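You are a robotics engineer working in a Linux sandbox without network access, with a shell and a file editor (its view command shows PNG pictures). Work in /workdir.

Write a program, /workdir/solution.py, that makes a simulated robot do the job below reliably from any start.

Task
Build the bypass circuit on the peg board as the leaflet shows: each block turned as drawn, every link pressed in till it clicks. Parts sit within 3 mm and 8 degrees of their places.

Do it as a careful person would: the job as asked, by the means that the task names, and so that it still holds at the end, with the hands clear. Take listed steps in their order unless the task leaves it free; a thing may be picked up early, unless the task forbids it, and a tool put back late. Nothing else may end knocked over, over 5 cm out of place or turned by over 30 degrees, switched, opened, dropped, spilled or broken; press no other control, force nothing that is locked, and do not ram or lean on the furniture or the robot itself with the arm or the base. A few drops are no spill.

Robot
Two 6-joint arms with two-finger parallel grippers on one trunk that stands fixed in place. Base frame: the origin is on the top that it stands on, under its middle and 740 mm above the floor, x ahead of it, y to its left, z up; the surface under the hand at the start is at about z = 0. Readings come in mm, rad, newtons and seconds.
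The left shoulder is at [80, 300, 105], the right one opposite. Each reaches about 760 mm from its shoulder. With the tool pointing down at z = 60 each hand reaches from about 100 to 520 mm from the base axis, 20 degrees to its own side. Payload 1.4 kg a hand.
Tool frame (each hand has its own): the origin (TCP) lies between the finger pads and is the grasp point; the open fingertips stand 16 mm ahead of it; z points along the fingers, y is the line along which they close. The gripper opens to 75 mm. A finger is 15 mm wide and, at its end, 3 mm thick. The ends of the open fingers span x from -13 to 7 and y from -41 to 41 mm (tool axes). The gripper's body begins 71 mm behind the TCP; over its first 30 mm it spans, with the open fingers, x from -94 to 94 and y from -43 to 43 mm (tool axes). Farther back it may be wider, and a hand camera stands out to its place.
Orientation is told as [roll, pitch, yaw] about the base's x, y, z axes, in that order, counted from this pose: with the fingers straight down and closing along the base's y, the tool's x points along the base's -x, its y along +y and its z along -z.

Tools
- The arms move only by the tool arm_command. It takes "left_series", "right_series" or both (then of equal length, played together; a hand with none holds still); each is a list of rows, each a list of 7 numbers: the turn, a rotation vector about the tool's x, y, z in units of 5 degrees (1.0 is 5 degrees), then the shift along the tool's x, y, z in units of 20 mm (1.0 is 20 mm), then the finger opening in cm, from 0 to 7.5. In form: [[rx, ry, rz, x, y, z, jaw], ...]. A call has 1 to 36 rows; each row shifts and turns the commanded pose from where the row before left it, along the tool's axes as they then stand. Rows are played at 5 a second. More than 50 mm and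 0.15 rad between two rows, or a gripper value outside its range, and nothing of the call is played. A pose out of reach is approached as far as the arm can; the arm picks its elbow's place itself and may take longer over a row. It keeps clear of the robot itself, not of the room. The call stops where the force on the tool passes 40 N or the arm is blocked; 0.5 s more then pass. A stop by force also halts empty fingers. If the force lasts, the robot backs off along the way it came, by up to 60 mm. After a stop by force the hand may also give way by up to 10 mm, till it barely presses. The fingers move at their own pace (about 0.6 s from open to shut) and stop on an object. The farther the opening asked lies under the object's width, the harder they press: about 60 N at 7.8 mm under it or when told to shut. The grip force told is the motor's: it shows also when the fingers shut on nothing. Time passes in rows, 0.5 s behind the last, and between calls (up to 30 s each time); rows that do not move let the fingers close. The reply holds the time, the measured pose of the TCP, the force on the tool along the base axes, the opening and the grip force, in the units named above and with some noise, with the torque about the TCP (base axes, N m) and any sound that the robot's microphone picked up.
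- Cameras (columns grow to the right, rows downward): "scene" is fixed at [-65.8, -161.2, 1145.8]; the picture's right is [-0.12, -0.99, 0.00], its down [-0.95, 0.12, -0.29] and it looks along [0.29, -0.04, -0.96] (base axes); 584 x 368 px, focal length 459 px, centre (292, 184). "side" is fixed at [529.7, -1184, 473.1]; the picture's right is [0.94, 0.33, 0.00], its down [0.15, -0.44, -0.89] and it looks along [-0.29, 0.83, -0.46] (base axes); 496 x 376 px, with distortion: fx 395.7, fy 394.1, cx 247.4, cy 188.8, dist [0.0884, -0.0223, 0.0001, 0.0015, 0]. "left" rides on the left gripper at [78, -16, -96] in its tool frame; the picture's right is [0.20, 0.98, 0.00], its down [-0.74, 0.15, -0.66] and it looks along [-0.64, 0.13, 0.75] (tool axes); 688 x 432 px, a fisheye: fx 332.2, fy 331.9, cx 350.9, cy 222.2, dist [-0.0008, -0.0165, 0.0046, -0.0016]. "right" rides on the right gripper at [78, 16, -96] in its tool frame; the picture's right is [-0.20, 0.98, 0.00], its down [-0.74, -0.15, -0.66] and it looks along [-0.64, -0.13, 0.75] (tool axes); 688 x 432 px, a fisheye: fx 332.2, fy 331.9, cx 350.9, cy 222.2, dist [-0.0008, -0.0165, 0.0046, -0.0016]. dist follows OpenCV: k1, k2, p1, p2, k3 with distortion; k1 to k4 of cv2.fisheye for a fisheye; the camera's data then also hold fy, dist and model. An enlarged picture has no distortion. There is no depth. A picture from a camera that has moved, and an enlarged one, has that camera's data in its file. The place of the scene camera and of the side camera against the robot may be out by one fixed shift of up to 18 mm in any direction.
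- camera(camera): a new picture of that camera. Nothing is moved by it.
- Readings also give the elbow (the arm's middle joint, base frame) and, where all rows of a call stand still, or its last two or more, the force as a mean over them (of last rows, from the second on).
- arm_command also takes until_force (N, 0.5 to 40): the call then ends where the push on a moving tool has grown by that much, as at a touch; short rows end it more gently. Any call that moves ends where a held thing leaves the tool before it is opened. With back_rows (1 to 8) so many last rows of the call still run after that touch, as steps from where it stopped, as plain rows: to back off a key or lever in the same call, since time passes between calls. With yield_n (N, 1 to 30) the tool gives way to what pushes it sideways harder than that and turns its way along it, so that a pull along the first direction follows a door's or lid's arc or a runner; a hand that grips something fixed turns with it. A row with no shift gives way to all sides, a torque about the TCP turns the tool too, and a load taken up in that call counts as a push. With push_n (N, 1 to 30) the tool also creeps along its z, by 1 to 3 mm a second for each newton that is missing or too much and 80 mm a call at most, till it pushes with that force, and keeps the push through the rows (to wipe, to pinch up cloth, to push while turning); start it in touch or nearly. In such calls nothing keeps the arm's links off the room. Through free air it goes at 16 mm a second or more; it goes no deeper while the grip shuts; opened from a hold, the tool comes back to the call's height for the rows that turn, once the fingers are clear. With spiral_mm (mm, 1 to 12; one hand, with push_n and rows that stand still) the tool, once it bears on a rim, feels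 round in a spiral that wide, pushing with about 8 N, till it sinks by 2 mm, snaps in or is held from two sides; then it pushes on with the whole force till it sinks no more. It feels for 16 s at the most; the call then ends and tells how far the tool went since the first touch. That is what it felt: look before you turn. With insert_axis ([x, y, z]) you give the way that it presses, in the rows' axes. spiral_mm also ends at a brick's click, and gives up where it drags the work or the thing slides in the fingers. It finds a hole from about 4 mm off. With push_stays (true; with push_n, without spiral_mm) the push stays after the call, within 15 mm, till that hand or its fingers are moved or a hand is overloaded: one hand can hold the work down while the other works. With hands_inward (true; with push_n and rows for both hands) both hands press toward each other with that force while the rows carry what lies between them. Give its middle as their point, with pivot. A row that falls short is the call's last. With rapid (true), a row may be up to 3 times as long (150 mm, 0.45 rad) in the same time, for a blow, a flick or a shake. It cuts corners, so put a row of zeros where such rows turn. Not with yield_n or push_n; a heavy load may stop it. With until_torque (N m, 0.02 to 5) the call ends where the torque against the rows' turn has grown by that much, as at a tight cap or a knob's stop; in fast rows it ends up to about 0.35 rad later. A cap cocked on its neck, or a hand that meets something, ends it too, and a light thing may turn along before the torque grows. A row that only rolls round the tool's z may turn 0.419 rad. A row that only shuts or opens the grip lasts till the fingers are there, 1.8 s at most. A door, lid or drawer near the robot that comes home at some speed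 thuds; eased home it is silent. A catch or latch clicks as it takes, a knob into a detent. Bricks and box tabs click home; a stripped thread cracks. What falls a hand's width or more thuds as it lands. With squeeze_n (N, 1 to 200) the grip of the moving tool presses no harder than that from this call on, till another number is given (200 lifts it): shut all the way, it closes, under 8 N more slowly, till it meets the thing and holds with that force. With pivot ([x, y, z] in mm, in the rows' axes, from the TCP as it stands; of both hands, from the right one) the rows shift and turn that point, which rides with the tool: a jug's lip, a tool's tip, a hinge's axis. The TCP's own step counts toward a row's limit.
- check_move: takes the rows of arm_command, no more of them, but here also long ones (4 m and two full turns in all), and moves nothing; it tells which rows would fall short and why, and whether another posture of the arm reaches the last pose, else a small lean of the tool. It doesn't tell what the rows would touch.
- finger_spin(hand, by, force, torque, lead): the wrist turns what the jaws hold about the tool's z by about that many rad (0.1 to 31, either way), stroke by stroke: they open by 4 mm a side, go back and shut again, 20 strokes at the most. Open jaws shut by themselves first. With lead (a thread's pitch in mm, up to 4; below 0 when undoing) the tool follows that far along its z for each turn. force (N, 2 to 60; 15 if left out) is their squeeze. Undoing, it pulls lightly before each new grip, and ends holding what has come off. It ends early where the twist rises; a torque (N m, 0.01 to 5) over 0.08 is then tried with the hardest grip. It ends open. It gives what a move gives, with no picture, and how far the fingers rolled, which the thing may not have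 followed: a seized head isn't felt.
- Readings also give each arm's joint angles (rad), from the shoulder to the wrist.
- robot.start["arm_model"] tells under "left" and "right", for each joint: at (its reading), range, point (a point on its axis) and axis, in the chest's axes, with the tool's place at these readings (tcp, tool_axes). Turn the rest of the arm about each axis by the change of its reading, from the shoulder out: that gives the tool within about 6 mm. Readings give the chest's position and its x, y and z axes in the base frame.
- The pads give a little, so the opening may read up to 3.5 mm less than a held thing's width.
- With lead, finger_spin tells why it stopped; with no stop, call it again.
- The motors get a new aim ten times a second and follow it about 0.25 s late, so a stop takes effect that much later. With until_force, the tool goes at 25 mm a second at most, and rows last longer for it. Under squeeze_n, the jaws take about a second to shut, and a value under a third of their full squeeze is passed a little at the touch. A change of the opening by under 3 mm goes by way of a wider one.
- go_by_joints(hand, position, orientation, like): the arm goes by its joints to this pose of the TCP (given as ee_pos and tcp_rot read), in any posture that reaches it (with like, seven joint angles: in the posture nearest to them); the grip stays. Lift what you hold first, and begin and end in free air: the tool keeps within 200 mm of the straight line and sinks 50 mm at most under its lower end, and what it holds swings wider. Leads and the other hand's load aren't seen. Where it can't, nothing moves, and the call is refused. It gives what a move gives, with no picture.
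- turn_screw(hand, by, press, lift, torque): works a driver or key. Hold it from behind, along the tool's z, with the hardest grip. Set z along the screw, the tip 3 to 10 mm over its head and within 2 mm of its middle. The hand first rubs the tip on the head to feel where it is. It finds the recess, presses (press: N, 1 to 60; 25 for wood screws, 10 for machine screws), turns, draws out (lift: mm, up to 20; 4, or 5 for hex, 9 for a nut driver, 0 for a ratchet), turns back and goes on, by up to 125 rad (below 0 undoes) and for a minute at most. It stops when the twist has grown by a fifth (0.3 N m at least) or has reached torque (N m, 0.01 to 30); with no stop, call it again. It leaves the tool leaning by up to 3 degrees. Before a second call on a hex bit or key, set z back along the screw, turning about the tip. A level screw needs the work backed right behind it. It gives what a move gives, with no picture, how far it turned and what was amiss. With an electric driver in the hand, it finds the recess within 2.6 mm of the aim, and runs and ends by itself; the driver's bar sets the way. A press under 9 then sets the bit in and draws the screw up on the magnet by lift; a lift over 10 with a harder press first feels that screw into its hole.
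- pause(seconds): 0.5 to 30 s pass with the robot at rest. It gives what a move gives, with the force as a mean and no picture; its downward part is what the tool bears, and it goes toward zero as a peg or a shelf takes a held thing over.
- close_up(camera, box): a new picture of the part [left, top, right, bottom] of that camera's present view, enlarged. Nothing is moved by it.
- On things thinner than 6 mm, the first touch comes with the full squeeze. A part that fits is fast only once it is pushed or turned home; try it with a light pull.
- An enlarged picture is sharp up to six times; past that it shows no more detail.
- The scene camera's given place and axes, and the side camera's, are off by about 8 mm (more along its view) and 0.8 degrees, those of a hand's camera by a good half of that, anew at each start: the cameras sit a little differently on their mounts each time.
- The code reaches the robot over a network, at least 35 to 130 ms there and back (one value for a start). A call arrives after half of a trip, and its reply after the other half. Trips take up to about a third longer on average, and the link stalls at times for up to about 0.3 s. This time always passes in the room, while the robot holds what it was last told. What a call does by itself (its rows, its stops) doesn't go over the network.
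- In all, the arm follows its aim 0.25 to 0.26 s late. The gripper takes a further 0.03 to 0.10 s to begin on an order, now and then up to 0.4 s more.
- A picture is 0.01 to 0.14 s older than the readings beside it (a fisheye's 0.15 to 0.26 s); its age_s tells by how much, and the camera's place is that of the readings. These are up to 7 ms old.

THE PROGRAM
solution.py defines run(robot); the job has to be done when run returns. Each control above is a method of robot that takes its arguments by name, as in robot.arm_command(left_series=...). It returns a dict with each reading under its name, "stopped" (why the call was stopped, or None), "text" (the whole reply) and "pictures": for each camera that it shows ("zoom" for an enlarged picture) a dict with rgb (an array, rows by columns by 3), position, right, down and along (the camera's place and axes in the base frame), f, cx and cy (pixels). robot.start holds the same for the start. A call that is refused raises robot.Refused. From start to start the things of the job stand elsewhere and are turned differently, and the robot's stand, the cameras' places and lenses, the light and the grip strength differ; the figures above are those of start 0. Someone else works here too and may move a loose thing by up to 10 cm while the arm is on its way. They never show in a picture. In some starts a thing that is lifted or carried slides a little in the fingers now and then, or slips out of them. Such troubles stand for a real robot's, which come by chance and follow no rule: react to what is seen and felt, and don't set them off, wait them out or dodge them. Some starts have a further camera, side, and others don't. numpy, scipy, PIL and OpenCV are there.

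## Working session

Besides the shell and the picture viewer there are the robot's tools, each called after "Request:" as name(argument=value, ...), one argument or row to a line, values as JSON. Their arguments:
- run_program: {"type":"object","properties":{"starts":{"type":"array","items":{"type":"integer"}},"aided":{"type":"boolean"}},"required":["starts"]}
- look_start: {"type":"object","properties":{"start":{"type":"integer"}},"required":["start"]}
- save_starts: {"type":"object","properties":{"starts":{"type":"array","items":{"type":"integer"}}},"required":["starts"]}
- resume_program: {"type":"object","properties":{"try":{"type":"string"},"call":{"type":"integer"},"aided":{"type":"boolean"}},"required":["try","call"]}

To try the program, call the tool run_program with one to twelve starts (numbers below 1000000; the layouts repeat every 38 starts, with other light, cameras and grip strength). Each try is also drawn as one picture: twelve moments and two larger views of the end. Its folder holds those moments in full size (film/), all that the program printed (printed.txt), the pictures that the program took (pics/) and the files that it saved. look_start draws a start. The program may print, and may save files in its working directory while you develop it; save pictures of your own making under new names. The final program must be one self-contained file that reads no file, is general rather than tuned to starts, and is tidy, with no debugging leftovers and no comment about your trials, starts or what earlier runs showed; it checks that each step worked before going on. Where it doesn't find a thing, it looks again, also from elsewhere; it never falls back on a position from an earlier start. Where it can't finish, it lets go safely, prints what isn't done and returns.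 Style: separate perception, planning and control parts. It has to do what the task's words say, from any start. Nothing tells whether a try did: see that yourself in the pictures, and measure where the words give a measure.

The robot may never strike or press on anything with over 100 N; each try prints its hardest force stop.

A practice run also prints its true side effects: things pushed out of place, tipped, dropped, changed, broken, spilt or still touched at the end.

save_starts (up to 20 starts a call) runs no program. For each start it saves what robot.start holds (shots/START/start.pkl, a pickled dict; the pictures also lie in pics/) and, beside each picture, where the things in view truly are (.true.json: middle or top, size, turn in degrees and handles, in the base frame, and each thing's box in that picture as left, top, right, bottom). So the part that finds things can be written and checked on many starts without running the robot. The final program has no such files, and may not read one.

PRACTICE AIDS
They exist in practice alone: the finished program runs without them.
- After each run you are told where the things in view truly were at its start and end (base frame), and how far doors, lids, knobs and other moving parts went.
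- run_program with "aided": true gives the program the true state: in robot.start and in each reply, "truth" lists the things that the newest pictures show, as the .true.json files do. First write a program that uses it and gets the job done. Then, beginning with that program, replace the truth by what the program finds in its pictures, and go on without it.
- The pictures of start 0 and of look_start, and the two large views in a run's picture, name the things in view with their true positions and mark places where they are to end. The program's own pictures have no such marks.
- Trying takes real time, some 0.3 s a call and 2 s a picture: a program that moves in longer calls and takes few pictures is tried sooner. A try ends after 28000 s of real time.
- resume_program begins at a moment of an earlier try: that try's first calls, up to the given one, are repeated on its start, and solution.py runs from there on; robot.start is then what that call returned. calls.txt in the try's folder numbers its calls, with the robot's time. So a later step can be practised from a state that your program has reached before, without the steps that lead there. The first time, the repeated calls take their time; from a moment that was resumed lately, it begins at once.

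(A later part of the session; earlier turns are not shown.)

```bash
cd /workdir; cat src/65_scout.py src/35_layout.py
```

```text
# ======================================================================
# Control: going about and looking
# ======================================================================

class Scout:
    """Moves the arms about the table and keeps the layout up to date from their cameras."""

    def __init__(self, rig):
        self.rig, self.arms, self.calibration = rig, rig.arms, rig.calibration
        self.layout = Layout(rig.calibration)
        self.scene_camera = None

    def room(self, arm):
        loose = [part.body for part in self.layout.loose]
        return Room(self.layout.fixed_bodies() + loose + self.arms[-arm.side].bodies, BLOCK_HEIGHT)

    def travel(self, arm, goal, wanted=12.0):
        """Take an arm to a posture by a free way."""
        if goal is None:
            raise Trouble(f"the {arm.name} hand can't reach its aim")
        goal = arm.posture.limited(goal)
        room, tool = self.room(arm), forward(arm.side, goal)
        for attempt in range(3):
            distance, angle = pose_gap(arm.tool, tool)
            if attempt and distance < 8 and angle < 3 * DEG:
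                return
            paths = (find_path(arm.posture, room, arm.joints, goal, gap) for gap in (wanted, wanted / 2, 2.0))
            is_near = distance < 20 and angle < 6 * DEG
            path = sweep(arm.posture, arm.joints, goal) if is_near else next(filter(None, paths), None)
            if path is None:
                raise Trouble(f"the {arm.name} arm has no free way")
            arm.follow(path)
        if pose_gap(arm.tool, tool)[0] > 12:
            raise Trouble(f"the {arm.name} arm fell short")

    def park(self, arm, wanted=20.0):
        if np.abs(arm.joints - parked(arm.side)).max() > 0.15:
            self.travel(arm, parked(arm.side), wanted)

    def robot_bodies(self):
        return [body for arm in self.arms.values() for body in arm.bodies]

    def screens(self, arm):
        """What of the robot can hide things from this arm's camera."""
        return gripper_blockers(arm.tool, arm.opening) + arm.bodies[:2] + arm.load + self.arms[-arm.side].bodies

    def see_fingers(self, arm, picture):
        fit = fit_fingers((picture, arm.camera), arm.tool, arm.opening)
        if fit.support > 0.7:
            self.calibration.see_fingers(arm.side, inverse(arm.camera) @ fit.pose, fit.covariance)

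    def see_board(self, arm, picture):
        """The board's pose as this arm has to reckon with it here, or None."""
        doubt = self.calibration.doubt(arm.side, arm.link_joints)
        fit = self.layout.fit_board((picture, arm.camera), self.screens(arm), doubt)
        if fit.support < 0.55 or fit.count < 60:
            return None
        seen = inverse(arm.camera) @ fit.pose
        return arm.camera @ seen if self.calibration.see_board(arm.side, arm.link_joints, seen, fit.covariance) else None

    def see_load(self, arm, picture):
        held = fit_load((picture, arm.camera), (arm.close_up(picture, arm.load[0]), arm.camera), arm.tool, arm.opening,
                        arm.part.kind, inverse(arm.grasp.pose), arm.grasp.is_measured)
        if held is not None:
            arm.grasp = Grasp(inverse(held), arm.grasp.axis, arm.grasp.width, is_measured=True)

    def see_parts(self, arm, picture, point, radius):
        view, screens = (picture, arm.camera), self.screens(arm)
        self.layout.see_rack(view, screens)
        return self.layout.see_parts(view, screens, point[:2] - radius, point[:2] + radius, HAND_DOUBT)

    def views_of(self, point, distances, clearance):
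        """Arms and postures from which a point shows, the best first."""
        options = []
        for arm in self.arms.values():
            room = Room(self.layout.fixed_bodies() + arm_bodies(-arm.side, parked(-arm.side), 75), BLOCK_HEIGHT)
            options += [(cost + 0.3 * np.abs(joints - arm.joints).max(), arm, joints) for cost, joints
                        in viewpoints(replace(arm.posture, opening=75.0), room, point, distances, clearance)]
        return [option[1:] for option in sorted(options, key=lambda option: option[0])]

    def pictures_of(self, point, most, distances=(200, 260), clearance=20.0):
        """Pictures (arm, picture) of a point, each taken from another side."""
        eyes = []
        for arm, joints in self.views_of(point, distances, clearance):
            eye = self.calibration.camera(arm.side, joints)[:3, 3]
            if len(eyes) < most and all(np.linalg.norm(eye - other) > 110 for other in eyes):
                eyes.append(eye)
                self.park(self.arms[-arm.side])
                arm.jaw = 75.0
                self.travel(arm, joints)
                yield arm, arm.picture()

    def find_board(self, scene):
        """Get a first rough place for the board, from the scene camera or else from high over the table."""
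        from_hands = ((picture, arm.camera) for y in (-250.0, 0.0, 250.0)
                      for arm, picture in self.pictures_of(np.array([300.0, y, 0.0]), 1, (440,), 60.0))
        for view in itertools.chain([(scene, scene.told)], from_hands):
            for ranges in ((120, 440, 6), (180, 520, 45)):
                fit = locate(self.layout.board_members(), view, shift(320, 0, 0), ranges, spread(0.8, 2, 10, 10))
                if fit.support > 0.5:
                    self.calibration.state[:3] = *fit.pose[:2, 3], yaw_of(fit.pose)
                    return fit.pose if view[0] is scene else self.layout.board
        raise Trouble("the board was not found")

    def calibrate(self, arm):
        """Learn the arm's errors from those views of the board that tell the most about them."""
        def merit(view):
            cost, joints = view
            doubt = self.calibration.doubt(arm.side, joints) / spread(0.3, 0.3, 1.0, 1.0)
            return np.log1p(doubt ** 2).sum() - 1.2 * cost if good else -abs(cost - 4.7)

        self.park(self.arms[-arm.side], 30.0)
        views = viewpoints(arm.posture, self.room(arm), self.layout.board[:3, 3], (210, 280, 360, 440), 45.0)
        good = 0
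        for _ in range(min(8, len(views))):
            _, joints = views.pop(int(np.argmax([merit(view) for view in views])))
            with contextlib.suppress(Trouble):
                self.travel(arm, joints, 45.0)
            picture = arm.picture()
            self.see_fingers(arm, picture)
            good += self.see_board(arm, picture) is not None
            if good == 4:
                break

    def set_up(self):
        """Clear the scene camera's view, find the board, calibrate both arms on it and take in the table."""
        for arm in self.arms.values():
            self.see_fingers(arm, arm.picture())
            drawn_in = np.array([arm.joints[0], -0.35, 2.0, 1.45, 0.0, 0.0])
            arm.follow(sweep(arm.posture, arm.joints, drawn_in) + sweep(arm.posture, drawn_in, parked(arm.side)))
        scene, robot = self.rig.scene_picture(), self.robot_bodies()
        from_board = inverse(self.find_board(scene)) @ scene.told
        rough = self.layout.board
        self.layout.see_fixed_things((scene, rough @ from_board), robot)
        for arm in sorted(self.arms.values(), key=lambda arm: arm.side * rough[1, 3]):
            self.calibrate(arm)
        self.scene_camera = self.layout.board @ from_board
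        self.take_in(scene, robot)

    def take_in(self, scene, robot):
        self.layout.see_fixed_things((scene, self.scene_camera), robot)
        self.layout.see_parts((scene, self.scene_camera), robot, *WORKSPACE, SCENE_DOUBT)

    def survey(self):
        """Look at the whole table again through the scene camera."""
        for arm in self.arms.values():
            self.park(arm)
        self.take_in(self.rig.scene_picture(), self.robot_bodies())

    def inspect(self, point, kind=None):
        """Look round a point, from a second side too unless a part of this kind turns up."""
        point = np.array([*point[:2], 10.0])
        elsewhere = [part for part in self.layout.loose if np.linalg.norm(part.centre - point) > 40]
        for arm, picture in self.pictures_of(point, 2):
            if any(part.kind is kind and part not in elsewhere for part in self.see_parts(arm, picture, point, 160)):
                return

    def look_further(self, cells, anchor):
        """Look at the stretch of these cells of the table where a part is likeliest to lie."""
        neighbours = np.linalg.norm(cells[:, None] - cells, axis=-1) < 70
        best = np.argmax(neighbours @ np.exp(-np.linalg.norm(cells - anchor[:2, 3], axis=1) / 200))
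        point = np.array([*cells[best], 10.0])
        self.layout.cell_doubts[self.layout.near(point, 45)] = HAND_DOUBT
        for arm, picture in self.pictures_of(point, 1):
            self.see_parts(arm, picture, point, 200)

    def search(self, for_links):
        """The looks to take for a missing part, from the quickest to the most thorough."""
        anchor = self.layout.rack if for_links and self.layout.rack is not None else self.layout.board
        for doubt, most in ((SCENE_DOUBT, 3), (SCENE_DOUBT, 14), (HAND_DOUBT, 40)):
            for _ in range(most):
                if len(cells := self.layout.unseen(doubt)):
                    yield functools.partial(self.look_further, cells, anchor)
            yield self.survey

    def misfits(self, slots, pictures=()):
        """Those of the slots whose parts are seen from two sides not to sit right."""
        middle = apply(self.layout.board, np.mean([slot.pose[:3, 3] for slot in slots], 0))
        doubts = collections.Counter()
        for arm, picture in itertools.chain(pictures, self.pictures_of(middle, 3)):
            if (board := self.see_board(arm, picture)) is not None:
                sits = {slot: self.layout.sits((picture, arm.camera), self.screens(arm), board, slot) for slot in slots}
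                slots = [slot for slot in slots if not sits[slot]]
                doubts.update(slot for slot in slots if sits[slot] is not None)
            if not slots:
                break
        return [slot for slot in slots if doubts[slot] >= 2]


# ======================================================================
# Perception: what stands where
# ======================================================================

WORKSPACE = np.array([-70.0, -900.0]), np.array([720.0, 740.0])
SCENE_DOUBT, HAND_DOUBT = 3.0, 0.5


def levelled(frame):
    return flat_pose(frame[0, 3], frame[1, 3], yaw_of(frame))


def locate(members, view, guess, ranges, deviation):
    """Fit a large thing that stands on the table within the ranges of x, y and yaw round a guess."""
    coarse = twist_grid(0, 0, (ranges[2] * DEG, 3 * DEG), (ranges[0], 5), (ranges[1], 5), 0)
    fine = twist_grid(0, 0, (3 * DEG, 0.75 * DEG), (14, 2), (14, 2), 0)
    return max((find_pose(members, view, rough, deviation, fine, best=1, reaches=(5, 3, 2, 1.5))
                for rough in search_poses(members, view, guess, coarse, 8, best=4, most=120)),
               key=lambda fit: fit.score)


def find_clutter(view, blockers):
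    """Prisms over whatever is bigger than a part, unlike the table, and at its far side."""
    top = TopView(view, (560, WORKSPACE[0][1]), (760, WORKSPACE[1][1]), 0.0, blockers)
    table = TopView(view, (400, -700), (600, 600), 0.0, blockers).usual
    tints = top.tints(table)
    strange = ((np.abs(tints[..., :2]).max(-1) > 0.2) | (tints[..., 2] < -0.7)) & top.shown
    strange = cv2.morphologyEx(strange.astype(np.uint8), cv2.MORPH_OPEN, np.ones((2, 2)))
    bodies = []
    for contour in cv2.findContours(strange, cv2.RETR_EXTERNAL, cv2.CHAIN_APPROX_SIMPLE)[0]:
        if cv2.contourArea(contour) * top.CELL ** 2 > 2700:
            columns, rows = cv2.approxPolyDP(cv2.convexHull(contour), 1.5, True)[:, 0].T
            foot = top.points[rows, columns]
            bodies.append(Body(Solid(np.vstack([foot, foot + (0, 0, 55)]), spacing=20.0), np.eye(4), 5.0))
    return bodies


def fit_fingers(view, tool, opening):
    """The tool's pose as its own camera sees it."""
    mount = inverse(tool) @ view[1]
    fit = fit_pose([(finger_silhouette(opening), inverse(mount))], view, view[1], spread(0.35, 0.35, 3.5, 3.5),
                   reaches=(8, 5, 3, 1.5, 0.8, 0.6))
    into_camera = adjoint(inverse(mount))
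    return replace(fit, pose=fit.pose @ inverse(mount), information=into_camera.T @ fit.information @ into_camera)


def fit_load(wide, close, tool, opening, kind, held, is_measured):
    """The pose in the tool's frame of a held part, from a wide and a close view, or None.

    Edges behind the part can mimic its own, so it counts as slid or swung only where that fits clearly better.
    """
    def best_fit(deviation, reaches, starts):
        return max((fit_pose([(shape, held)], close, tool, deviation, fingers, reaches, start)
                    for shape in kind.close_shapes for start in starts), key=lambda fit: fit.score)

    fingers, narrowing = gripper_blockers(tool, opening, 0.7), (3.0, 1.5, 0.8, 0.6, 0.4, 0.3, 0.3)
    if is_measured:
        fit = best_fit(spread(0.1, 0.1, 0.1, 0.1), narrowing[-1:], [tool])
    else:
        fit = best_fit(np.array([0.8 * DEG, 4 * DEG, 0.8 * DEG, 4, 0.5, 4]), narrowing,
                       [tool @ pose(rot_x(roll * DEG)) for roll in (0, -1.5, 1.5)])
    twists = twist_grid(0, (36 * DEG, 6 * DEG), 0, (14, 2), 0, (8, 2))
    moved = best_fit(np.array([1.5 * DEG, 8 * DEG, 1.5 * DEG, 6, 0.6, 5]), narrowing[1:],
                     [tool, *search_poses([(kind.shape, held)], wide, tool, twists, 3, fingers)])
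    if moved.support > fit.support + 0.1 and moved.score > fit.score:
        fit = moved
    return inverse(tool) @ fit.pose @ held if fit.support > 0.5 else None


def depth_amendment(tool, camera, height):
    """The change of a grasp for a held part that touches a surface but seems this high above it.

    What the camera is least sure of is how far away the part is.
    """
    sight = unit(tool[:3, 3] - camera[:3, 3])
    return shift(*(np.clip(height * sight[2] / (sight[2] ** 2 + 0.15), -3, 3) * sight @ tool[:3, :3]))


class Layout:
    """What is known of the table: the fixed things, the loose parts, the filled slots and what has been seen."""

    def __init__(self, calibration):
        self.calibration = calibration
        self.rack = self.leaflet = None
        self.clutter, self.loose, self.filled = [], [], []
        self.lost = []            # parts that may turn up again, and then keep their history
        self.cells = np.mgrid[-30:680:20, WORKSPACE[0][1] + 10:WORKSPACE[1][1]:20].reshape(2, -1).T
        self.cell_doubts = np.full(len(self.cells), np.inf)   # of the best view of each cell of the table

    @property
    def board(self):
        return self.calibration.board()

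    def missing(self):
        """How many parts of each kind are not yet on the board."""
        return collections.Counter(slot.kind for slot in SLOTS if slot not in self.filled)

    def uncovered(self):
        """The filled slots that no link lies on."""
        return [slot for slot in self.filled if not any(other.lies_on(slot) for other in self.filled)]

    def board_members(self):
        pegs = [(PEG, shift(slot.x, slot.y, BOARD_SIZE[2]))
                for slot in SLOTS if not slot.kind.is_link and slot not in self.filled]
        return [(PLATE, np.eye(4)), *pegs, *((slot.kind.shape, slot.pose) for slot in self.filled)]

    def plates(self):
        tabs = [Body(TAB, self.board @ shift(0, side * (BOARD_SIZE[1] / 2 + 11), 0)) for side in (-1, 1)]
        rack = [] if self.rack is None else [Body(RACK.covers[0], self.rack)]
        return [Body(PLATE.covers[0], self.board), *tabs, *rack, *ARM_PLATES]

    def fittings(self):
        """The free pegs and the parts in place."""
        return [Body(shape.covers[0], self.board @ frame) for shape, frame in self.board_members()[1:]]

    def furniture(self):
        return MAST + self.clutter + ([] if self.leaflet is None else [Body(LEAFLET_STAND, self.leaflet, 6.0)])

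    def fixed_bodies(self):
        return self.plates() + self.fittings() + self.furniture()

    def near(self, point, radius):
        """Which cells of the table lie round a point."""
        return np.linalg.norm(self.cells - point[:2], axis=1) < radius

    def open_table(self):
        """The cells round the board that have been seen, where a part may be set down if nothing lies there."""
        return self.cells[np.isfinite(self.cell_doubts) & self.near(self.board[:3, 3], 360)
                          & (np.abs(self.cells[:, 0] - 310) < 210)]

    def unseen(self, doubt):
        """The cells where a part could lie within reach, and that have not been seen so closely."""
        within_reach = np.any([self.near(arm_base(side), 680) for side in SIDES.values()], 0)
        cells = self.cells[(self.cell_doubts > doubt) & within_reach & self.near(self.board[:3, 3], 680)]
        feet = [Body(ARM_PLATES[0].solid, plate.pose) for plate in ARM_PLATES]
        return cells[~hidden(np.insert(cells, 2, 2.0, 1), np.array([320.0, 0.0, 1e5]), self.furniture() + feet)]

    def see_fixed_things(self, view, robot):
        """Find the rack, the leaflet and the clutter in the scene camera's view."""
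        rack = locate([(RACK, np.eye(4))], view, shift(330, -100, 0), (130, 620, 9), spread(0.1, 2, 10, 0.1))
        leaflet = locate([(LEAFLET, np.eye(4))], view, shift(540, 0, 0), (90, 520, 12), spread(0.7, 2, 10, 2))
        self.rack = levelled(rack.pose) if rack.support > 0.5 else None
        self.leaflet = levelled(leaflet.pose) if leaflet.support > 0.5 else None
        self.clutter = []
        self.clutter = find_clutter(view, robot + self.furniture())

    def fit_board(self, view, robot, doubt):
        """The board in a hand's view, given the deviations of a twist of the camera."""
        camera, members, guess = view[1], self.board_members(), self.board
        screens = robot + [part.body for part in self.loose if part.doubt < 10]
        swing = 2.2 * math.hypot(doubt[:2].max(), doubt[3:5].max() / pose_gap(camera, guess)[0])
        if swing > 1.5 * DEG:
            twists = twist_grid(*[(swing, 1.5 * DEG)] * 2, (2.2 * doubt[2], 2.5 * DEG), 0, 0, (min(2.2 * doubt[5], 32), 8))
            seen = inverse(camera) @ guess
            rough = find_pose([(shape, seen @ frame) for shape, frame in members], view, camera,
                              2 * doubt + spread(0.5, 0.5, 2, 2), twists, 8, screens, 5, (8, 5, 3, 1.5, 1))
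            guess = rough.pose @ seen
        return fit_pose(members, view, guess, spread(0.7, 0.7, 2, 2), screens, (3, 2, 1, 0.8))

    def sits(self, view, robot, board, slot):
        """Whether the slot's part shows in its place, turned as drawn; None if this view can't tell."""
        others = [Body(other.kind.shape.covers[0], board @ other.pose) for other in self.filled if other is not slot]
        place = board @ slot.pose
        turns = attitudes(slot.kind, tipped=False)
        fit = max((fit_pose([(slot.kind.shape, np.eye(4))], view, place @ pose(rotation), spread(2, 3, 1.5, 1.5),
                            robot + others) for rotation in turns), key=lambda fit: fit.score)
        if share_in_view(slot.kind, fit, view) < 0.45:
            return None
        distance, angle = pose_gap(place, fit.pose)
        return bool(fit.support > 0.55 and distance < 2.5 and angle < 6 * DEG)

    def see_rack(self, view, robot):
        """Bring the rack's place up to date from a hand's view."""
        if self.rack is not None:
            fit = fit_pose([(RACK, np.eye(4))], view, self.rack, spread(0.2, 1.0, 4, 1), robot, (6, 3, 1.5, 1))
            if fit.count > 60 and fit.support > 0.55:
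                self.rack = levelled(fit.pose)

    def see_parts(self, view, robot, low, high, doubt):
        """Bring the loose parts in a region up to date; gives those seen."""
        screens = robot + self.furniture() + self.fittings()
        top = TopView(view, low, high, 16.0, screens)
        in_view = [part for part in self.loose if np.all((low < part.centre[:2]) & (part.centre[:2] < high))
                   and shows(view, apply(part.pose, part.kind.bounds.points), screens).mean() > 0.4]
        seen = []
        for fresh in find_parts(view, top, self.missing(), in_view, self.plates() + self.fittings(),
                                screens + self.plates()):
            known = [part for part in self.loose + self.lost if part.kind is fresh.kind and part not in seen
                     and np.linalg.norm(part.centre - fresh.centre) < 30]
            part = min(known, key=lambda part: np.linalg.norm(part.centre - fresh.centre), default=fresh)
            part.pose, part.doubt, part.score = fresh.pose, doubt, fresh.score
            seen.append(part)
        unseen = [part for part in self.loose if part not in seen]
        self.loose, self.lost = seen + unseen, [part for part in self.lost if part not in seen]
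        for part in unseen:
            if top.share_shown(part.centre) > 0.97 or any(part.overlaps(other) for other in seen):
                self.forget(part)
        self.cell_doubts = np.minimum(self.cell_doubts, np.where(top.shows_clearly(self.cells), doubt, np.inf))
        return seen

    def forget(self, part):
        """Give up a part's place; the table round it has to be seen anew."""
        if part in self.loose:
            self.loose.remove(part)
            self.lost.append(part)
        self.cell_doubts[self.near(part.centre, 130 if part.score > 110 else 30)] = np.inf
```

```bash
cd /workdir; cat src/45_grasps.py src/50_planner.py; cat dev/stats.py; cat dev/hand.py
```

```text
# ======================================================================
# Planning: grasps and handovers
# ======================================================================

@dataclass(eq=False)
class Grasp:
    pose: np.ndarray          # of the tool, in the part's frame
    axis: int                 # the part's axis along which the fingers close
    width: float
    cost: float = 0.0
    entry: np.ndarray = None  # the tool's pose before the fingers close, which may turn the part
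    span: float = None        # the width that the part shows to the fingers then
    is_measured: bool = False

    def __post_init__(self):
        if self.entry is None:
            self.entry, self.span = self.pose, self.width


def grasps(kind, part_pose):
    """The ways to pinch a part from above, the best first."""
    down = -part_pose[2, :3]
    widths = kind.size - [0, 0, kind.is_link * PIN_LENGTH]
    found = []
    for axis, sign in itertools.product(range(3), (1, -1)):
        if abs(down[axis]) > np.sin(28 * DEG):
            continue
        closing = sign * np.eye(3)[axis]
        ahead = unit(down - down[axis] * np.eye(3)[axis])
        across = np.cross(closing, ahead)
        half_depth, half_length = np.abs([ahead, across]) @ widths / 2
        slides = (0, -3, 3) if half_length < 10 else (0,) if kind.is_link and axis == 2 else (0, -8, 8)
        for lean, overlap, slide in itertools.product((0, -14, 14, -28, 26, -38, -46), (1.0, 0.6), slides):
            axes = np.stack([across, closing, ahead], 1) @ rot_y(lean * DEG)
            lowest = max(ahead @ axes @ [x, 0, FINGERTIP] for x in (-7, 6))
            pad = across @ axes @ [-2, 0, 10]
            depth = overlap * min(2 * half_depth - 2.8, 13.0) - half_depth
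            position = kind.centre + (depth - lowest) * ahead + (slide - pad) * across
            found.append(Grasp(pose(axes, position), axis, widths[axis],
                               (lean / 20) ** 2 + 5 * (1 - overlap) + 1.5 * bool(slide)))
    return sorted(found, key=lambda grasp: grasp.cost)


def skewed(kind, grasp):
    """Variants of a grasp that meet the part at an angle and turn it square as the fingers close."""
    if kind.is_link and grasp.axis == 0:
        return
    closing = grasp.pose[:3, 1]
    along = unit(np.eye(3)[np.argmax(np.abs(grasp.pose[:3, 2]))])
    for yaw, roll in itertools.product((0, -15, 15, -30, 30), (0, -20, 20) if kind.is_link else (0,)):
        if yaw or roll:
            rotation = turn(along * yaw * DEG) @ turn(np.cross(closing, along) * roll * DEG)
            entry = pose(rotation, kind.centre - rotation @ kind.centre) @ grasp.pose
            span = grasp.width + 30 * math.sin(abs(yaw) * DEG) + 12 * math.sin(abs(roll) * DEG)
            yield replace(grasp, entry=entry, span=span, cost=grasp.cost + (abs(yaw) + abs(roll)) / 10)


MEETING_TURNS = Rotation.random(1500, random_state=0).as_matrix()
MEETING_GAP, MEETING_RUN = 9.0, 45.0


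def hands_fit(giver, given, taker, taken):
    """The room that two hands leave each other on one part, in the handover and on their ways out."""
    least = 10.0
    for give, take, back, forth in ((0, 1, 0, 0), (0, 1, 0, 12), (1, 0, 0, 0), (1, 0, 12, 0)):
        a = hand_bodies(giver, given.pose @ shift(0, 0, -back), given.width + 2 * MEETING_GAP * give)
        b = hand_bodies(taker, taken.pose @ shift(0, 0, -forth), taken.width + 2 * MEETING_GAP * take)
        least = min(Room(a).clearance(b, least), Room(b).clearance(a, least))
    return least


def find_meeting(giver, given, taker, taken, room):
    """A pose in the air at which one arm can take a part from the other, or None."""
    options = []
    for position, rotation in itertools.product(((260, 0, 140), (330, 0, 140), (280, 0, 200)), MEETING_TURNS):
        place = pose(rotation, position)
        tools = place @ given.pose, place @ taken.pose
        if max(tool[2, 2] for tool in tools) > 0.2 or (tools[0][1, 2] - tools[1][1, 2]) * giver.side > 0:
            continue
        joints = [posture.joints_for(tool @ shift(0, 0, -back), 0.12)
                  for posture, tool in zip((giver, taker), tools) for back in (0, MEETING_RUN)]
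        if all(angles is not None for angles in joints):
            options.append((position[2] / 100 + np.abs(np.array(joints)[:, 3:]).max(), place, joints))
    for _, place, joints in sorted(options, key=lambda option: option[0])[:40]:
        giving, taking = arm_bodies(giver.side, joints[0], 75), arm_bodies(taker.side, joints[2], 75)
        apart = min(Room(a).clearance(b[:6], 25) for a, b in ((giving, taking), (taking, giving)))
        if apart >= 25 and all(posture.clearance(room, angles, 15) >= 15
                               for posture, angles in zip((giver, giver, taker, taker), joints)):
            return place
    return None


# ======================================================================
# Planning: which part goes where, by which hand
# ======================================================================

HOVER = 35.0
SPOT = Solid([(46 * np.cos(a), 46 * np.sin(a), z) for a in np.arange(12) * np.pi / 6 for z in (1, 20)], spacing=12.0)


def parked(side):
    return np.array([2.3 * side, 0.1, 1.6, 1.44, 0.0, 0.0])


def looking_width(grasp):
    """An opening at which the camera sees the whole part between the fingers."""
    return min(75.0, grasp.span + 44)


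@dataclass(frozen=True)
class Care:
    """How much room a grasp has to leave."""
    gap: float                # between the open finger and the part
    clearance: float          # to everything else
    skews: bool = False
    spares_loose_parts: bool = True


CARES = [Care(6.0, 1.5), Care(4.0, -0.5), Care(4.0, -0.5, True), Care(4.0, -4.0, True, False)]


@dataclass
class Delivery:
    """Where a held part goes: into a slot, onto the table, or to the other hand."""
    target: np.ndarray
    cost: float
    slot: Slot = None
    taken: Grasp = None


@dataclass
class Plan:
    part: Part
    side: int
    grasp: Grasp
    care: Care
    hover: np.ndarray         # joint angles above the grasp
    cost: float


def resting(kind, part_pose):
    """The part laid squarely on the table at the origin, the same side up."""
    up = part_pose[2, :3]
    axis = np.argmax(np.abs(up))
    rotation = turn_onto(np.sign(up[axis]) * np.eye(3)[axis], np.array([0.0, 0.0, 1.0]))
    if up[axis] < 0 and axis == 2:
        rotation = rot_x(np.pi)
    centred = pose(rotation, -rotation @ kind.centre)
    return lifted(centred, -apply(centred, kind.bounds.corners)[:, 2].min())


class Planner:
    """Plans the next move of one part toward the open slots of its kind."""

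    def __init__(self, layout, part, slots, joints, care):
        self.layout, self.part, self.kind, self.joints, self.care = layout, part, part.kind, joints, care
        self.others = [other.body for other in layout.loose if other is not part]
        self.slots = [slot for slot in slots if slot.kind is part.kind and self.is_free(layout.board @ slot.pose, -2.0)]
        self.postures = {side: Posture(side, layout.calibration.offsets(side)) for side in joints}
        self.rooms = {side: Room(layout.fixed_bodies() + self.others * care.spares_loose_parts
                                 + arm_bodies(-side, parked(-side), 75), floor=-3.0) for side in joints}
        self.upright_grasps = [grasp for grasp in grasps(part.kind, np.eye(4)) if grasp.cost < 2.0]
        self.into_slot = functools.cache(self._into_slot)

    def is_free(self, part_pose, clearance, bodies=()):
        bodies = [*bodies, *self.others]
        return not bodies or Room(bodies).clearance([Body(self.kind.bounds, part_pose)], clearance) >= clearance

    def access(self, side, part_pose, grasp, picking=False):
        """The cost and the hover posture of picking along the fingers or of placing from above, or None."""
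        posture, tool = self.postures[side], part_pose @ (grasp.entry if picking else grasp.pose)
        low = posture.joints_for(tool)
        high = None if low is None else posture.joints_for(backed(tool, HOVER) if picking else lifted(tool, HOVER))
        if high is None:
            return None
        opening = (grasp.span if picking else grasp.width) + 2 * self.care.gap
        gap = replace(posture, opening=opening).clearance(self.rooms[side], low, 5.0)
        if gap < self.care.clearance or replace(posture, opening=looking_width(grasp)).clearance(
                self.rooms[side], high, 5.0) < self.care.clearance + 2:
            return None
        return 0.6 * (5.0 - gap) + 0.3 * abs(low[5]) + 1.5 * max(0.0, 0.9 - high[2]), high

    def _into_slot(self, side, grasp):
        """The best way to seat the part as it is held, or None."""
        if self.kind.is_link and (grasp.axis != 1 or grasp.pose[2, 2] > -np.cos(34 * DEG)):
            return None
        options = []
        for slot, yaw in itertools.product(self.slots, np.arange(0, 6, self.kind.period)):
            target = self.layout.board @ slot.pose @ pose(rot_z(yaw))
            if access := self.access(side, target, grasp):
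                options.append(Delivery(target, access[0], slot))
        return min(options, key=lambda option: option.cost, default=None)

    def spots(self, near):
        """Free places on the table, those first that are near a point and the board."""
        places = self.layout.open_table()
        order = np.argsort(np.linalg.norm(places - near[:2], axis=1)
                           + 1.5 * np.linalg.norm(places - self.layout.board[:2, 3], axis=1))
        room = Room(self.layout.fixed_bodies() + self.others)
        return (place for place in places[order] if room.clearance([Body(SPOT, shift(*place, 0))], 1.0) >= 1.0)

    def onto_table(self, side, grasp, rest, onward):
        """A free place where the part can be set down in this rest, or None.

        With `onward`, a hand must be able to seat it from there.
        """
        if (rest @ grasp.pose)[2, 2] > -0.65:
            return None
        seating = [(other, next_grasp) for next_grasp in self.upright_grasps * onward for other in self.postures
                   if self.into_slot(other, next_grasp)]
        if onward and not seating:
            return None
        middle = np.array([330.0, 200.0 * side])
        for place in self.spots(self.part.centre if onward else middle):
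            options = []
            for yaw in np.arange(12) * np.pi / 6:
                target = flat_pose(*place, yaw) @ rest
                if self.postures[side].joints_for(lifted(target @ grasp.pose, HOVER + 20), 0.15) is None:
                    continue
                costs = [next_grasp.cost for other, next_grasp in seating if self.postures[other].joints_for(
                    lifted(target @ next_grasp.pose, HOVER + 20), 0.25) is not None]
                if costs or not onward:
                    options.append((min(costs, default=0.0), yaw, target))
            for _, _, target in sorted(options, key=lambda option: option[:2]):
                if self.access(side, target, grasp) and (
                        not onward or any(self.access(other, target, next_grasp, True) for other, next_grasp in seating)):
                    return Delivery(target, 8.0)
        return None

    def to_other_hand(self, side, grasp):
        """A handover after which the other hand can stand the part upright, or None."""
        takes = [taken for taken in self.upright_grasps if taken.axis != grasp.axis
                 and (not self.kind.is_link or 0 in (taken.axis, grasp.axis))]
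        room = Room(self.layout.fixed_bodies(), floor=25.0)
        for taken in sorted(takes, key=lambda taken: taken.cost + 3 * (self.into_slot(-side, taken) is None)):
            if hands_fit(side, grasp, -side, taken) > 1.5:
                meeting = find_meeting(self.postures[side], grasp, self.postures[-side], taken, room)
                if meeting is not None:
                    return Delivery(meeting, 8.0, taken=taken)
        return None

    def ways(self):
        """The kinds of delivery as functions of side and grasp, the best first."""
        rest, upright = resting(self.kind, self.part.pose), resting(self.kind, np.eye(4))
        relay = functools.partial(self.onto_table, rest=upright, onward=True)
        aside = [functools.partial(self.onto_table, rest=attitude, onward=False) for attitude in (upright, rest)]
        if self.part.pose[2, 2] > 0.8:
            return [self.into_slot, relay, aside[0]]
        return [self.into_slot, relay, aside[0], self.to_other_hand, aside[1]]

    def delivery(self, side, grasp, may_hand_over):
        """What to do with the part as it is now held, or None."""
        ways = [way for way in self.ways() if may_hand_over or way != self.to_other_hand]
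        return next(filter(None, (way(side, grasp) for way in ways)), None)

    def plan(self, direct_only=False):
        """The grasp that leads to the best delivery, or None."""
        picks, options = [], grasps(self.kind, self.part.pose)
        if self.care.skews:
            options = [variant for grasp in options for variant in skewed(self.kind, grasp)]
        for grasp in options:
            for side in self.postures:
                if direct_only and picks and grasp.cost > 2.0:
                    continue
                if access := self.access(side, self.part.pose, grasp, True):
                    travel = np.abs(access[1] - self.joints[side]).max()
                    gaps = [pose_gap(miss, self.part.pose @ grasp.entry) for miss in self.part.misses]
                    cost = (grasp.cost + access[0] + 0.8 * min(travel, 1.5)
                            + 3 * sum(distance < 12 and angle < 10 * DEG for distance, angle in gaps))
                    picks.append(Plan(self.part, side, grasp, self.care, access[1], cost))
        picks.sort(key=lambda pick: pick.cost)
        direct = [replace(pick, cost=pick.cost + delivery.cost) for pick in picks[:40]
                  if (delivery := self.into_slot(pick.side, pick.grasp))]
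        best = min(direct, key=lambda pick: pick.cost, default=None)
        if direct_only or (best and best.cost < picks[0].cost + 8):
            return best
        for way in self.ways()[1:]:
            for pick in picks[:40 if way == self.to_other_hand else 6]:
                if way(pick.side, pick.grasp):
                    return replace(pick, cost=pick.cost + 8)
        return best


import sys,glob,re
for d in sorted(glob.glob(f'/workdir/runs/{sys.argv[1]}*')):
    L=open(d+'/out.txt').read().split('\n'); seq=''
    for l in L:
        if 'SEAT' in l: seq+=' '+('W' if 'short' in l else 'R' if 'long' in l else 'b')
        if '  touch' in l and '!' not in l: seq+='t'
        if 'pushed' in l: seq+='+' if 'True' in l else '-'
    print(d[14:],seq,L[-2].strip())
    if len(sys.argv)>2:
        for l in L:
            if re.search('RECOVER|! |NOPATH|sits False|LETGO|Error',l) and 'snap' not in l: print('   ',l.split('[(')[0][:150])
from rl import *
np.set_printoptions(precision=1,suppress=True,linewidth=200)
def cases(pat):
    for d in sorted(glob.glob(f'/workdir/runs/{pat}*')):
        r=Run(d[14:]); LD=r.get('load'); ns=sorted(n for n,e in r.meta.items() if e[0]=='pic')
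        for l in open(d+'/out.txt'):
            if 'HANDOVER' in l:
                n=int(l.split()[0]); e=[e for e in LD if e[1]>n][0]; g=r.meta[e[1]]; m=r.meta[[k for k in ns if k>e[1]+1][0]]
                if m[3]!=g[3] and pose_gap(m[5],g[5])[0]<100: yield d[14:],m[1],NAME[e[3]],e[4],(r.pic(m[1]),m[4]),gripper_blockers(g[5],g[6],.5)+gripper_blockers(m[5],m[6],.5),m[5]
if __name__=='__main__':
  for name,n,k,place,view,fingers,tool in cases('02[1-9]'):
    out=[]
    for sh,dev,tw in ((k.shape,spread(2,2,6,6),twist_grid(0,0,0,(12,2),(12,2),(12,3))),(k.close_shapes,spread(1.5,1.5,4,4),twist_grid(0,0,0,(8,2),(8,2),(6,3)))):
        f=max((find_pose([(s,np.eye(4))],view,place,dev,tw,3,fingers,best=4) for s in (sh if isinstance(sh,list) else [sh])),key=lambda f:f.score)
        out+=[tool[:3,:3].T@(apply(f.pose,k.centre)-apply(place,k.centre)),'%.2f %.0f |'%(f.support,f.score)]
    print(name,n,k.name[:3],*out)
```

```bash
cd /workdir; for r in 021 022; do python3 dev/stats.py $r; done 2>&1 | cut -c1-220 | head -80
```

```text
021_start11  b+ b+ b+ b+ b+ b+ b+ b-+ b+ b+ W+ R+ R+ W+ W+ W+ R+ W-+ W+ R+ 964 1648  END real 1894
021_start17  b+ b+ b+ b+ b+ b+ b+ b+ b+ b+ R+ W+ R+ R+ R+ W+ W+ W+ W--+ W--- W-+ 1007 1661  END real 1916
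021_start3  b+ b+ b+ b+ b+ b+ b+ b+ b+ b+ W+ W+ R+ R-+ W+ R+ W+ R--- R-+ W+ W+ 1012 1692  END real 1933
021_start9  b+ b+ b+ b+ b+ b+ b+ b+ b+ b+ R+ W-+ W+ W+ R+ W+ W+ R+ W+ 1328 2225  END real 2403
022_start0  b+ b+ b+ b+ b+ b+ b+ b+ b+ b+ W+ R+ W+ R+ W+ W+ W+ W+ R+ R+ 809 1206  END real 1477
022_start10  b+ b+ b--+ b+ b+ b+ b+ b+ b+ b+ R+ Wt-+ R+ W+ W+ R+ W+ W+ R+ W+ 931 1616  END real 1834
022_start14  b+ b-+ b+ b+ b+ b+ b+ b+ b+ b+ W+ Wt- b+ W+ R+ W+ W+ W+ R+ R+ W+ R+ 1033 1619  END real 2001
022_start8  b+ b+ b+ b+ b+ b+ b+ b+ b+ b+ R+ R+ R+ W+ W+ Wt-+ W+ R+ W+ Wt+ 1058 1858  END real 2236
```

```bash
cd /workdir; grep -n -A3 -B3 "pushed False" runs/022_start14/out.txt | cut -c1-200 | head -40; echo ----; grep -n -B6 -A1 "pushed False" runs/022_start10/out.txt | cut -c1-200 | head -60; echo; grep -h -A2 "push from" runs/022_start0/out.txt | cut -c1-180 | head -64
```

```text
43-  99  197   load p98 39.4 m [-0.4 -2.2 -0.4 -0.3 -0.1  3.2]
44-  99  197   board p98 0.78 991 [ 0.1  0.1  0.1 -0.5 -0.2  0.5] doubt [0.2 0.1 0.1 0.7 0.7 0.6]
45- 102  200   push from [-0.3  0.4 10.4] [-0.   0.3  0.1] 
46: 103  203   pushed False [-2.9  0.6  7.2] [-1.7, 0.6, 0.8] 
47- 109  208   load p108 39.4 m [-0. -0. -0. -0. -0.  0.]
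48- 109  208   board p108 0.76 1041 [ 0.  -0.  -0.  -0.1 -0.7 -0.2] doubt [0.1 0.1 0.1 0.5 0.5 0.5]
49- 112  211   push from [ 0.2  0.5 12.4] [0.  0.2 0.1] 
--
195- 523  819   load p522 11.1 m [-0.  0. -0. -0.  0. -0.]
196- 523  819   board p522 0.79 2245 [ 0.6 -0.  -0.   0.1  2.3 -1.2] doubt [0.1 0.1 0.  0.3 0.4 0.2]
197- 523  819    touch [ -0.3   3.9   0.6 -13.3  -0.3   3.7] [  0. -13.   5.   0.   6.]
198: 523  819   pushed False h-4.4 [-0.1 -9.6  2.5] [-0.2, 0.2, 7.5] [  0. -13.   5.   0.   6.]
199- 524  822  RECOVER the short link at (-72, 0) on the board didn't go in [(72.8, array([-109.1,  489.3,  155.9])), (11.1, array([ 298.4, -237.7,   75.5]))]
200- 529  825   load p528 11.1 m [-0.  0. -0.  0. -0. -0.]
201- 530  830  SETDOWN [ 210. -230.    0.] up
----
51- 117  242   grip off [-0.2 -0.2 -0.3 -0.9  0.2  0.2]
52- 122  246   load p121 39.6 new [ 0.2  0.3 -0.   0.   0.1 -0.7]
53- 124  256  SEAT outlet block at (0, -30) on the board real 399
54- 129  260   load p128 39.6 m [ 0. -0. -0. -0.  0. -0.]
55- 129  260   board p128 0.77 1052 [-0.   0.1 -0.1  0.2  0.  -0.1] doubt [0.1 0.1 0.1 0.5 0.4 0.3]
56- 133  264   push from [0.  0.4 9. ] [0.1 0.1 0. ] 
57: 134  266   pushed False [-0.2  0.7  6. ] [-0.8, 1.6, 0.1] 
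58- 140  271   load p139 39.6 m [ 0. -0. -0.  0.  0. -0.]
59- 140  271   board p139 0.78 1090 [-0.   0.2 -0.1  0.2 -0.2  0. ] doubt [0.1 0.1 0.1 0.4 0.3 0.3]
60- 145  277   push from [-1.5  0.7  7.4] [ 0.3  0.3 -0.2] 
61: 146  279   pushed False [-1.8  1.2  6.2] [-0.5, 0.3, 2.1] 
62- 152  285   load p151 39.6 m [ 0. -0. -0.  0. -0. -0.]
--
211- 534  893   load p533 10.8 m [-0.  -0.   0.  -0.   0.1 -0.1]
212- 534  893   board p533 0.80 2079 [ 0.   0.1  0.1 -0.5  1.4  0.2] doubt [0.1 0.1 0.1 0.3 0.3 0.3]
213- 538  898   push from [-0.   0.1  9.8] [0.2 0.2 0. ] [ 0.  1. 11.  0.  2.]
214- 542  901   load p541 10.8 m [ 0. -0.  0. -0.  0. -0.]
215- 542  901   board p541 0.82 2004 [-0.1  0.3  0.2 -0.4  1.4 -0.2] doubt [0.1 0.1 0.1 0.3 0.3 0.3]
216- 542  901    touch [-0.1 -0.9 -0.2  3.   0.7  6.4] [-1.  3.  8.  0.  2.]
217: 542  901   pushed False h-0.9 [-0.5  2.8  6.2] [-0.2, -0.2, 2.2] [-1.  3.  8.  0.  2.]
218- 548  907   load p547 10.8 m [ 0. -0.  0. -0.  0. -0.]

  74  159   push from [-0.4  0.   9.4] [-0.2 -0.   0.3] 
  75  162   pushed True [-0.7  0.   2.1] [-0.2, 0.3, 3.2] 
  80  167   board p80 0.83 1358 [-0.1  0.1  0.  -0.1 -0.2 -0.2] doubt [0.1 0.1 0.1 0.5 0.5 0.3]
--
 105  200   push from [-0.5  0.3  8.3] [0.2 0.  0.1] 
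 106  202   pushed True [-0.2 -0.1 -0.1] [-0.2, 1.3, 4.5] 
 111  208   board p111 0.79 1451 [-0.  -0.2  0.1  0.2  0.4 -0.1] doubt [0.1 0.1 0.1 0.4 0.4 0.3]
--
 134  243   push from [-0.1 -0.2 11.5] [-0.1 -0.1  0.2] 
 135  245   pushed True [ 0.2 -0.2  0. ] [0.0, -0.8, 2.5] 
 140  251   board p140 0.89 900 [-0.2 -0.3  0.1 -0.1 -0.1  0.2] doubt [0.1 0.1 0.1 0.4 0.4 0.3]
--
 163  282   push from [-0.6 -0.1 10. ] [-0.   0.  -0.2] 
 164  285   pushed True [-0.5 -1.3  0.2] [-0.2, 2.2, 5.3] 
 169  291   board p169 0.80 862 [ 0.2 -0.  -0.1  0.1 -1.3 -0.2] doubt [0.1 0.1 0.1 0.4 0.4 0.3]
--
 214  358   push from [-0.3 -0.3 12.1] [ 0.2 -0.  -0.1] 
 215  362   pushed True [ 0.1 -0.4  0.6] [-1.6, 0.8, 1.8] 
 220  367   board p220 0.85 1021 [ 0.   0.3  0.1 -0.7 -0.7  0.3] doubt [0.1 0.1 0.1 0.5 0.5 0.4]
--
 243  397   push from [0.5 0.  9.8] [ 0.1  0.3 -0. ] 
 244  400   pushed True [-0.3 -0.1  0. ] [0.3, 0.6, 3.4] 
 249  406   board p249 0.79 1515 [-0.2  0.  -0.1 -0.1  0.3  0.1] doubt [0.1 0.1 0.1 0.3 0.3 0.2]
--
 311  492   push from [ 0.6 -0.1 12.2] [-0.1 -0.   0.2] 
 312  494   pushed True [ 0.1  0.3 -0.1] [-0.2, -0.8, 3.3] 
 317  499   board p317 0.83 1763 [-0.  -0.1 -0.  -0.3  0.1  0.1] doubt [0.1 0.1 0.1 0.3 0.4 0.3]
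--
 343  538   push from [-0.5 -0.1  8.1] [ 0.   0.1 -0. ] 
 344  540   pushed True [ 0.1 -0.1 -1.5] [-1.6, -0.4, 4.9] 
 349  546   board p349 0.81 2253 [-0.1  0.1  0.  -0.5  0.1  0. ] doubt [0.1 0.1 0.1 0.3 0.4 0.3]
--
 374  584   push from [-1.6 -0.1  8.7] [ 0.1  0.3 -0.2] 
 375  587   pushed True [ 0.7 -0.2  0.1] [-0.2, 0.0, 4.5] 
 380  593   board p380 0.85 1597 [ 0.1  0.4  0.2 -0.3 -0.1  0.1] doubt [0.1 0.1 0.1 0.3 0.4 0.3]
--
 419  652   push from [ 0.6 -0.1 12.2] [ 0.1 -0.   0.2] 
 420  655   pushed True [ 0.6  0.1 -0. ] [-0.5, -1.3, 4.2] 
 425  661   board p425 0.83 1539 [-0.2  0.   0.1 -0.4 -0.3 -0.5] doubt [0.1 0.1 0.1 0.3 0.3 0.3]
--
 453  699   push from [-0.  -0.6 12.5] [-0.1 -0.1  0. ] [ 0.  0. 13.  0.  0.]
 454  703    ! stopped in row 15 (right hand): touch snap 10.0 [[0.2, -0.8, 3.4]]
 454  703   pushed True [ 0.1 -0.5 -0.4] [0.2, -0.8, 3.4] [ 0.  0.  0. -1.  0.]
--
 481  736   push from [ 0.4 -0.2 11.5] [-0.3  0.1 -0.3] 
 482  739    ! stopped in row 13 (right hand): touch snap 10.0 [[2.3, -0.4, 2.5]]
 482  739   pushed True [ 0.4  0.4 -0.1] [2.3, -0.4, 2.5] 
--
 512  781   push from [-0.3 -0.4  9.9] [-0.2  0.  -0. ] [-1.  0.  9.  0.  2.]
 513  784    ! stopped in row 13 (right hand): touch snap 10.0 [[0.7, -1.8, 2.2]]
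 513  784   pushed True [0.5 0.8 0.9] [0.7, -1.8, 2.2] [0. 0. 0. 0. 1.]
--
 543  823   push from [0.7 0.9 9.8] [-0.1 -0.1  0.2] 
 544  826    ! stopped in row 13 (right hand): touch snap 10.0 [[1.1, 1.0, 3.4]]
 544  826   pushed True [ 0.2  0.1 -0. ] [1.1, 1.0, 3.4] 
--
 573  867   push from [ 0.1 -0.7 11. ] [ 0.1  0.3 -0.1] [ 0.  1. 11.  0.  1.]
 574  871    ! stopped in row 14 (right hand): touch snap 10.0 [[-0.7, 0.3, 3.7]]
 574  871   pushed True [ 0.3 -1.4  0.2] [-0.7, 0.3, 3.7] [0. 0. 0. 0. 0.]
--
 601  907   push from [ 0.4  0.4 11.2] [-0.   0.   0.3] [ 0.  1. 13. -1.  1.]
 602  910    !  snap 10.0 [[-0.6, -0.7, 9.0]]
 602  910   pushed True [ 0.2 -1.3 -1.7] [-0.6, -0.7, 9.0] [ 0.  0.  0. -1.  1.]
--
```

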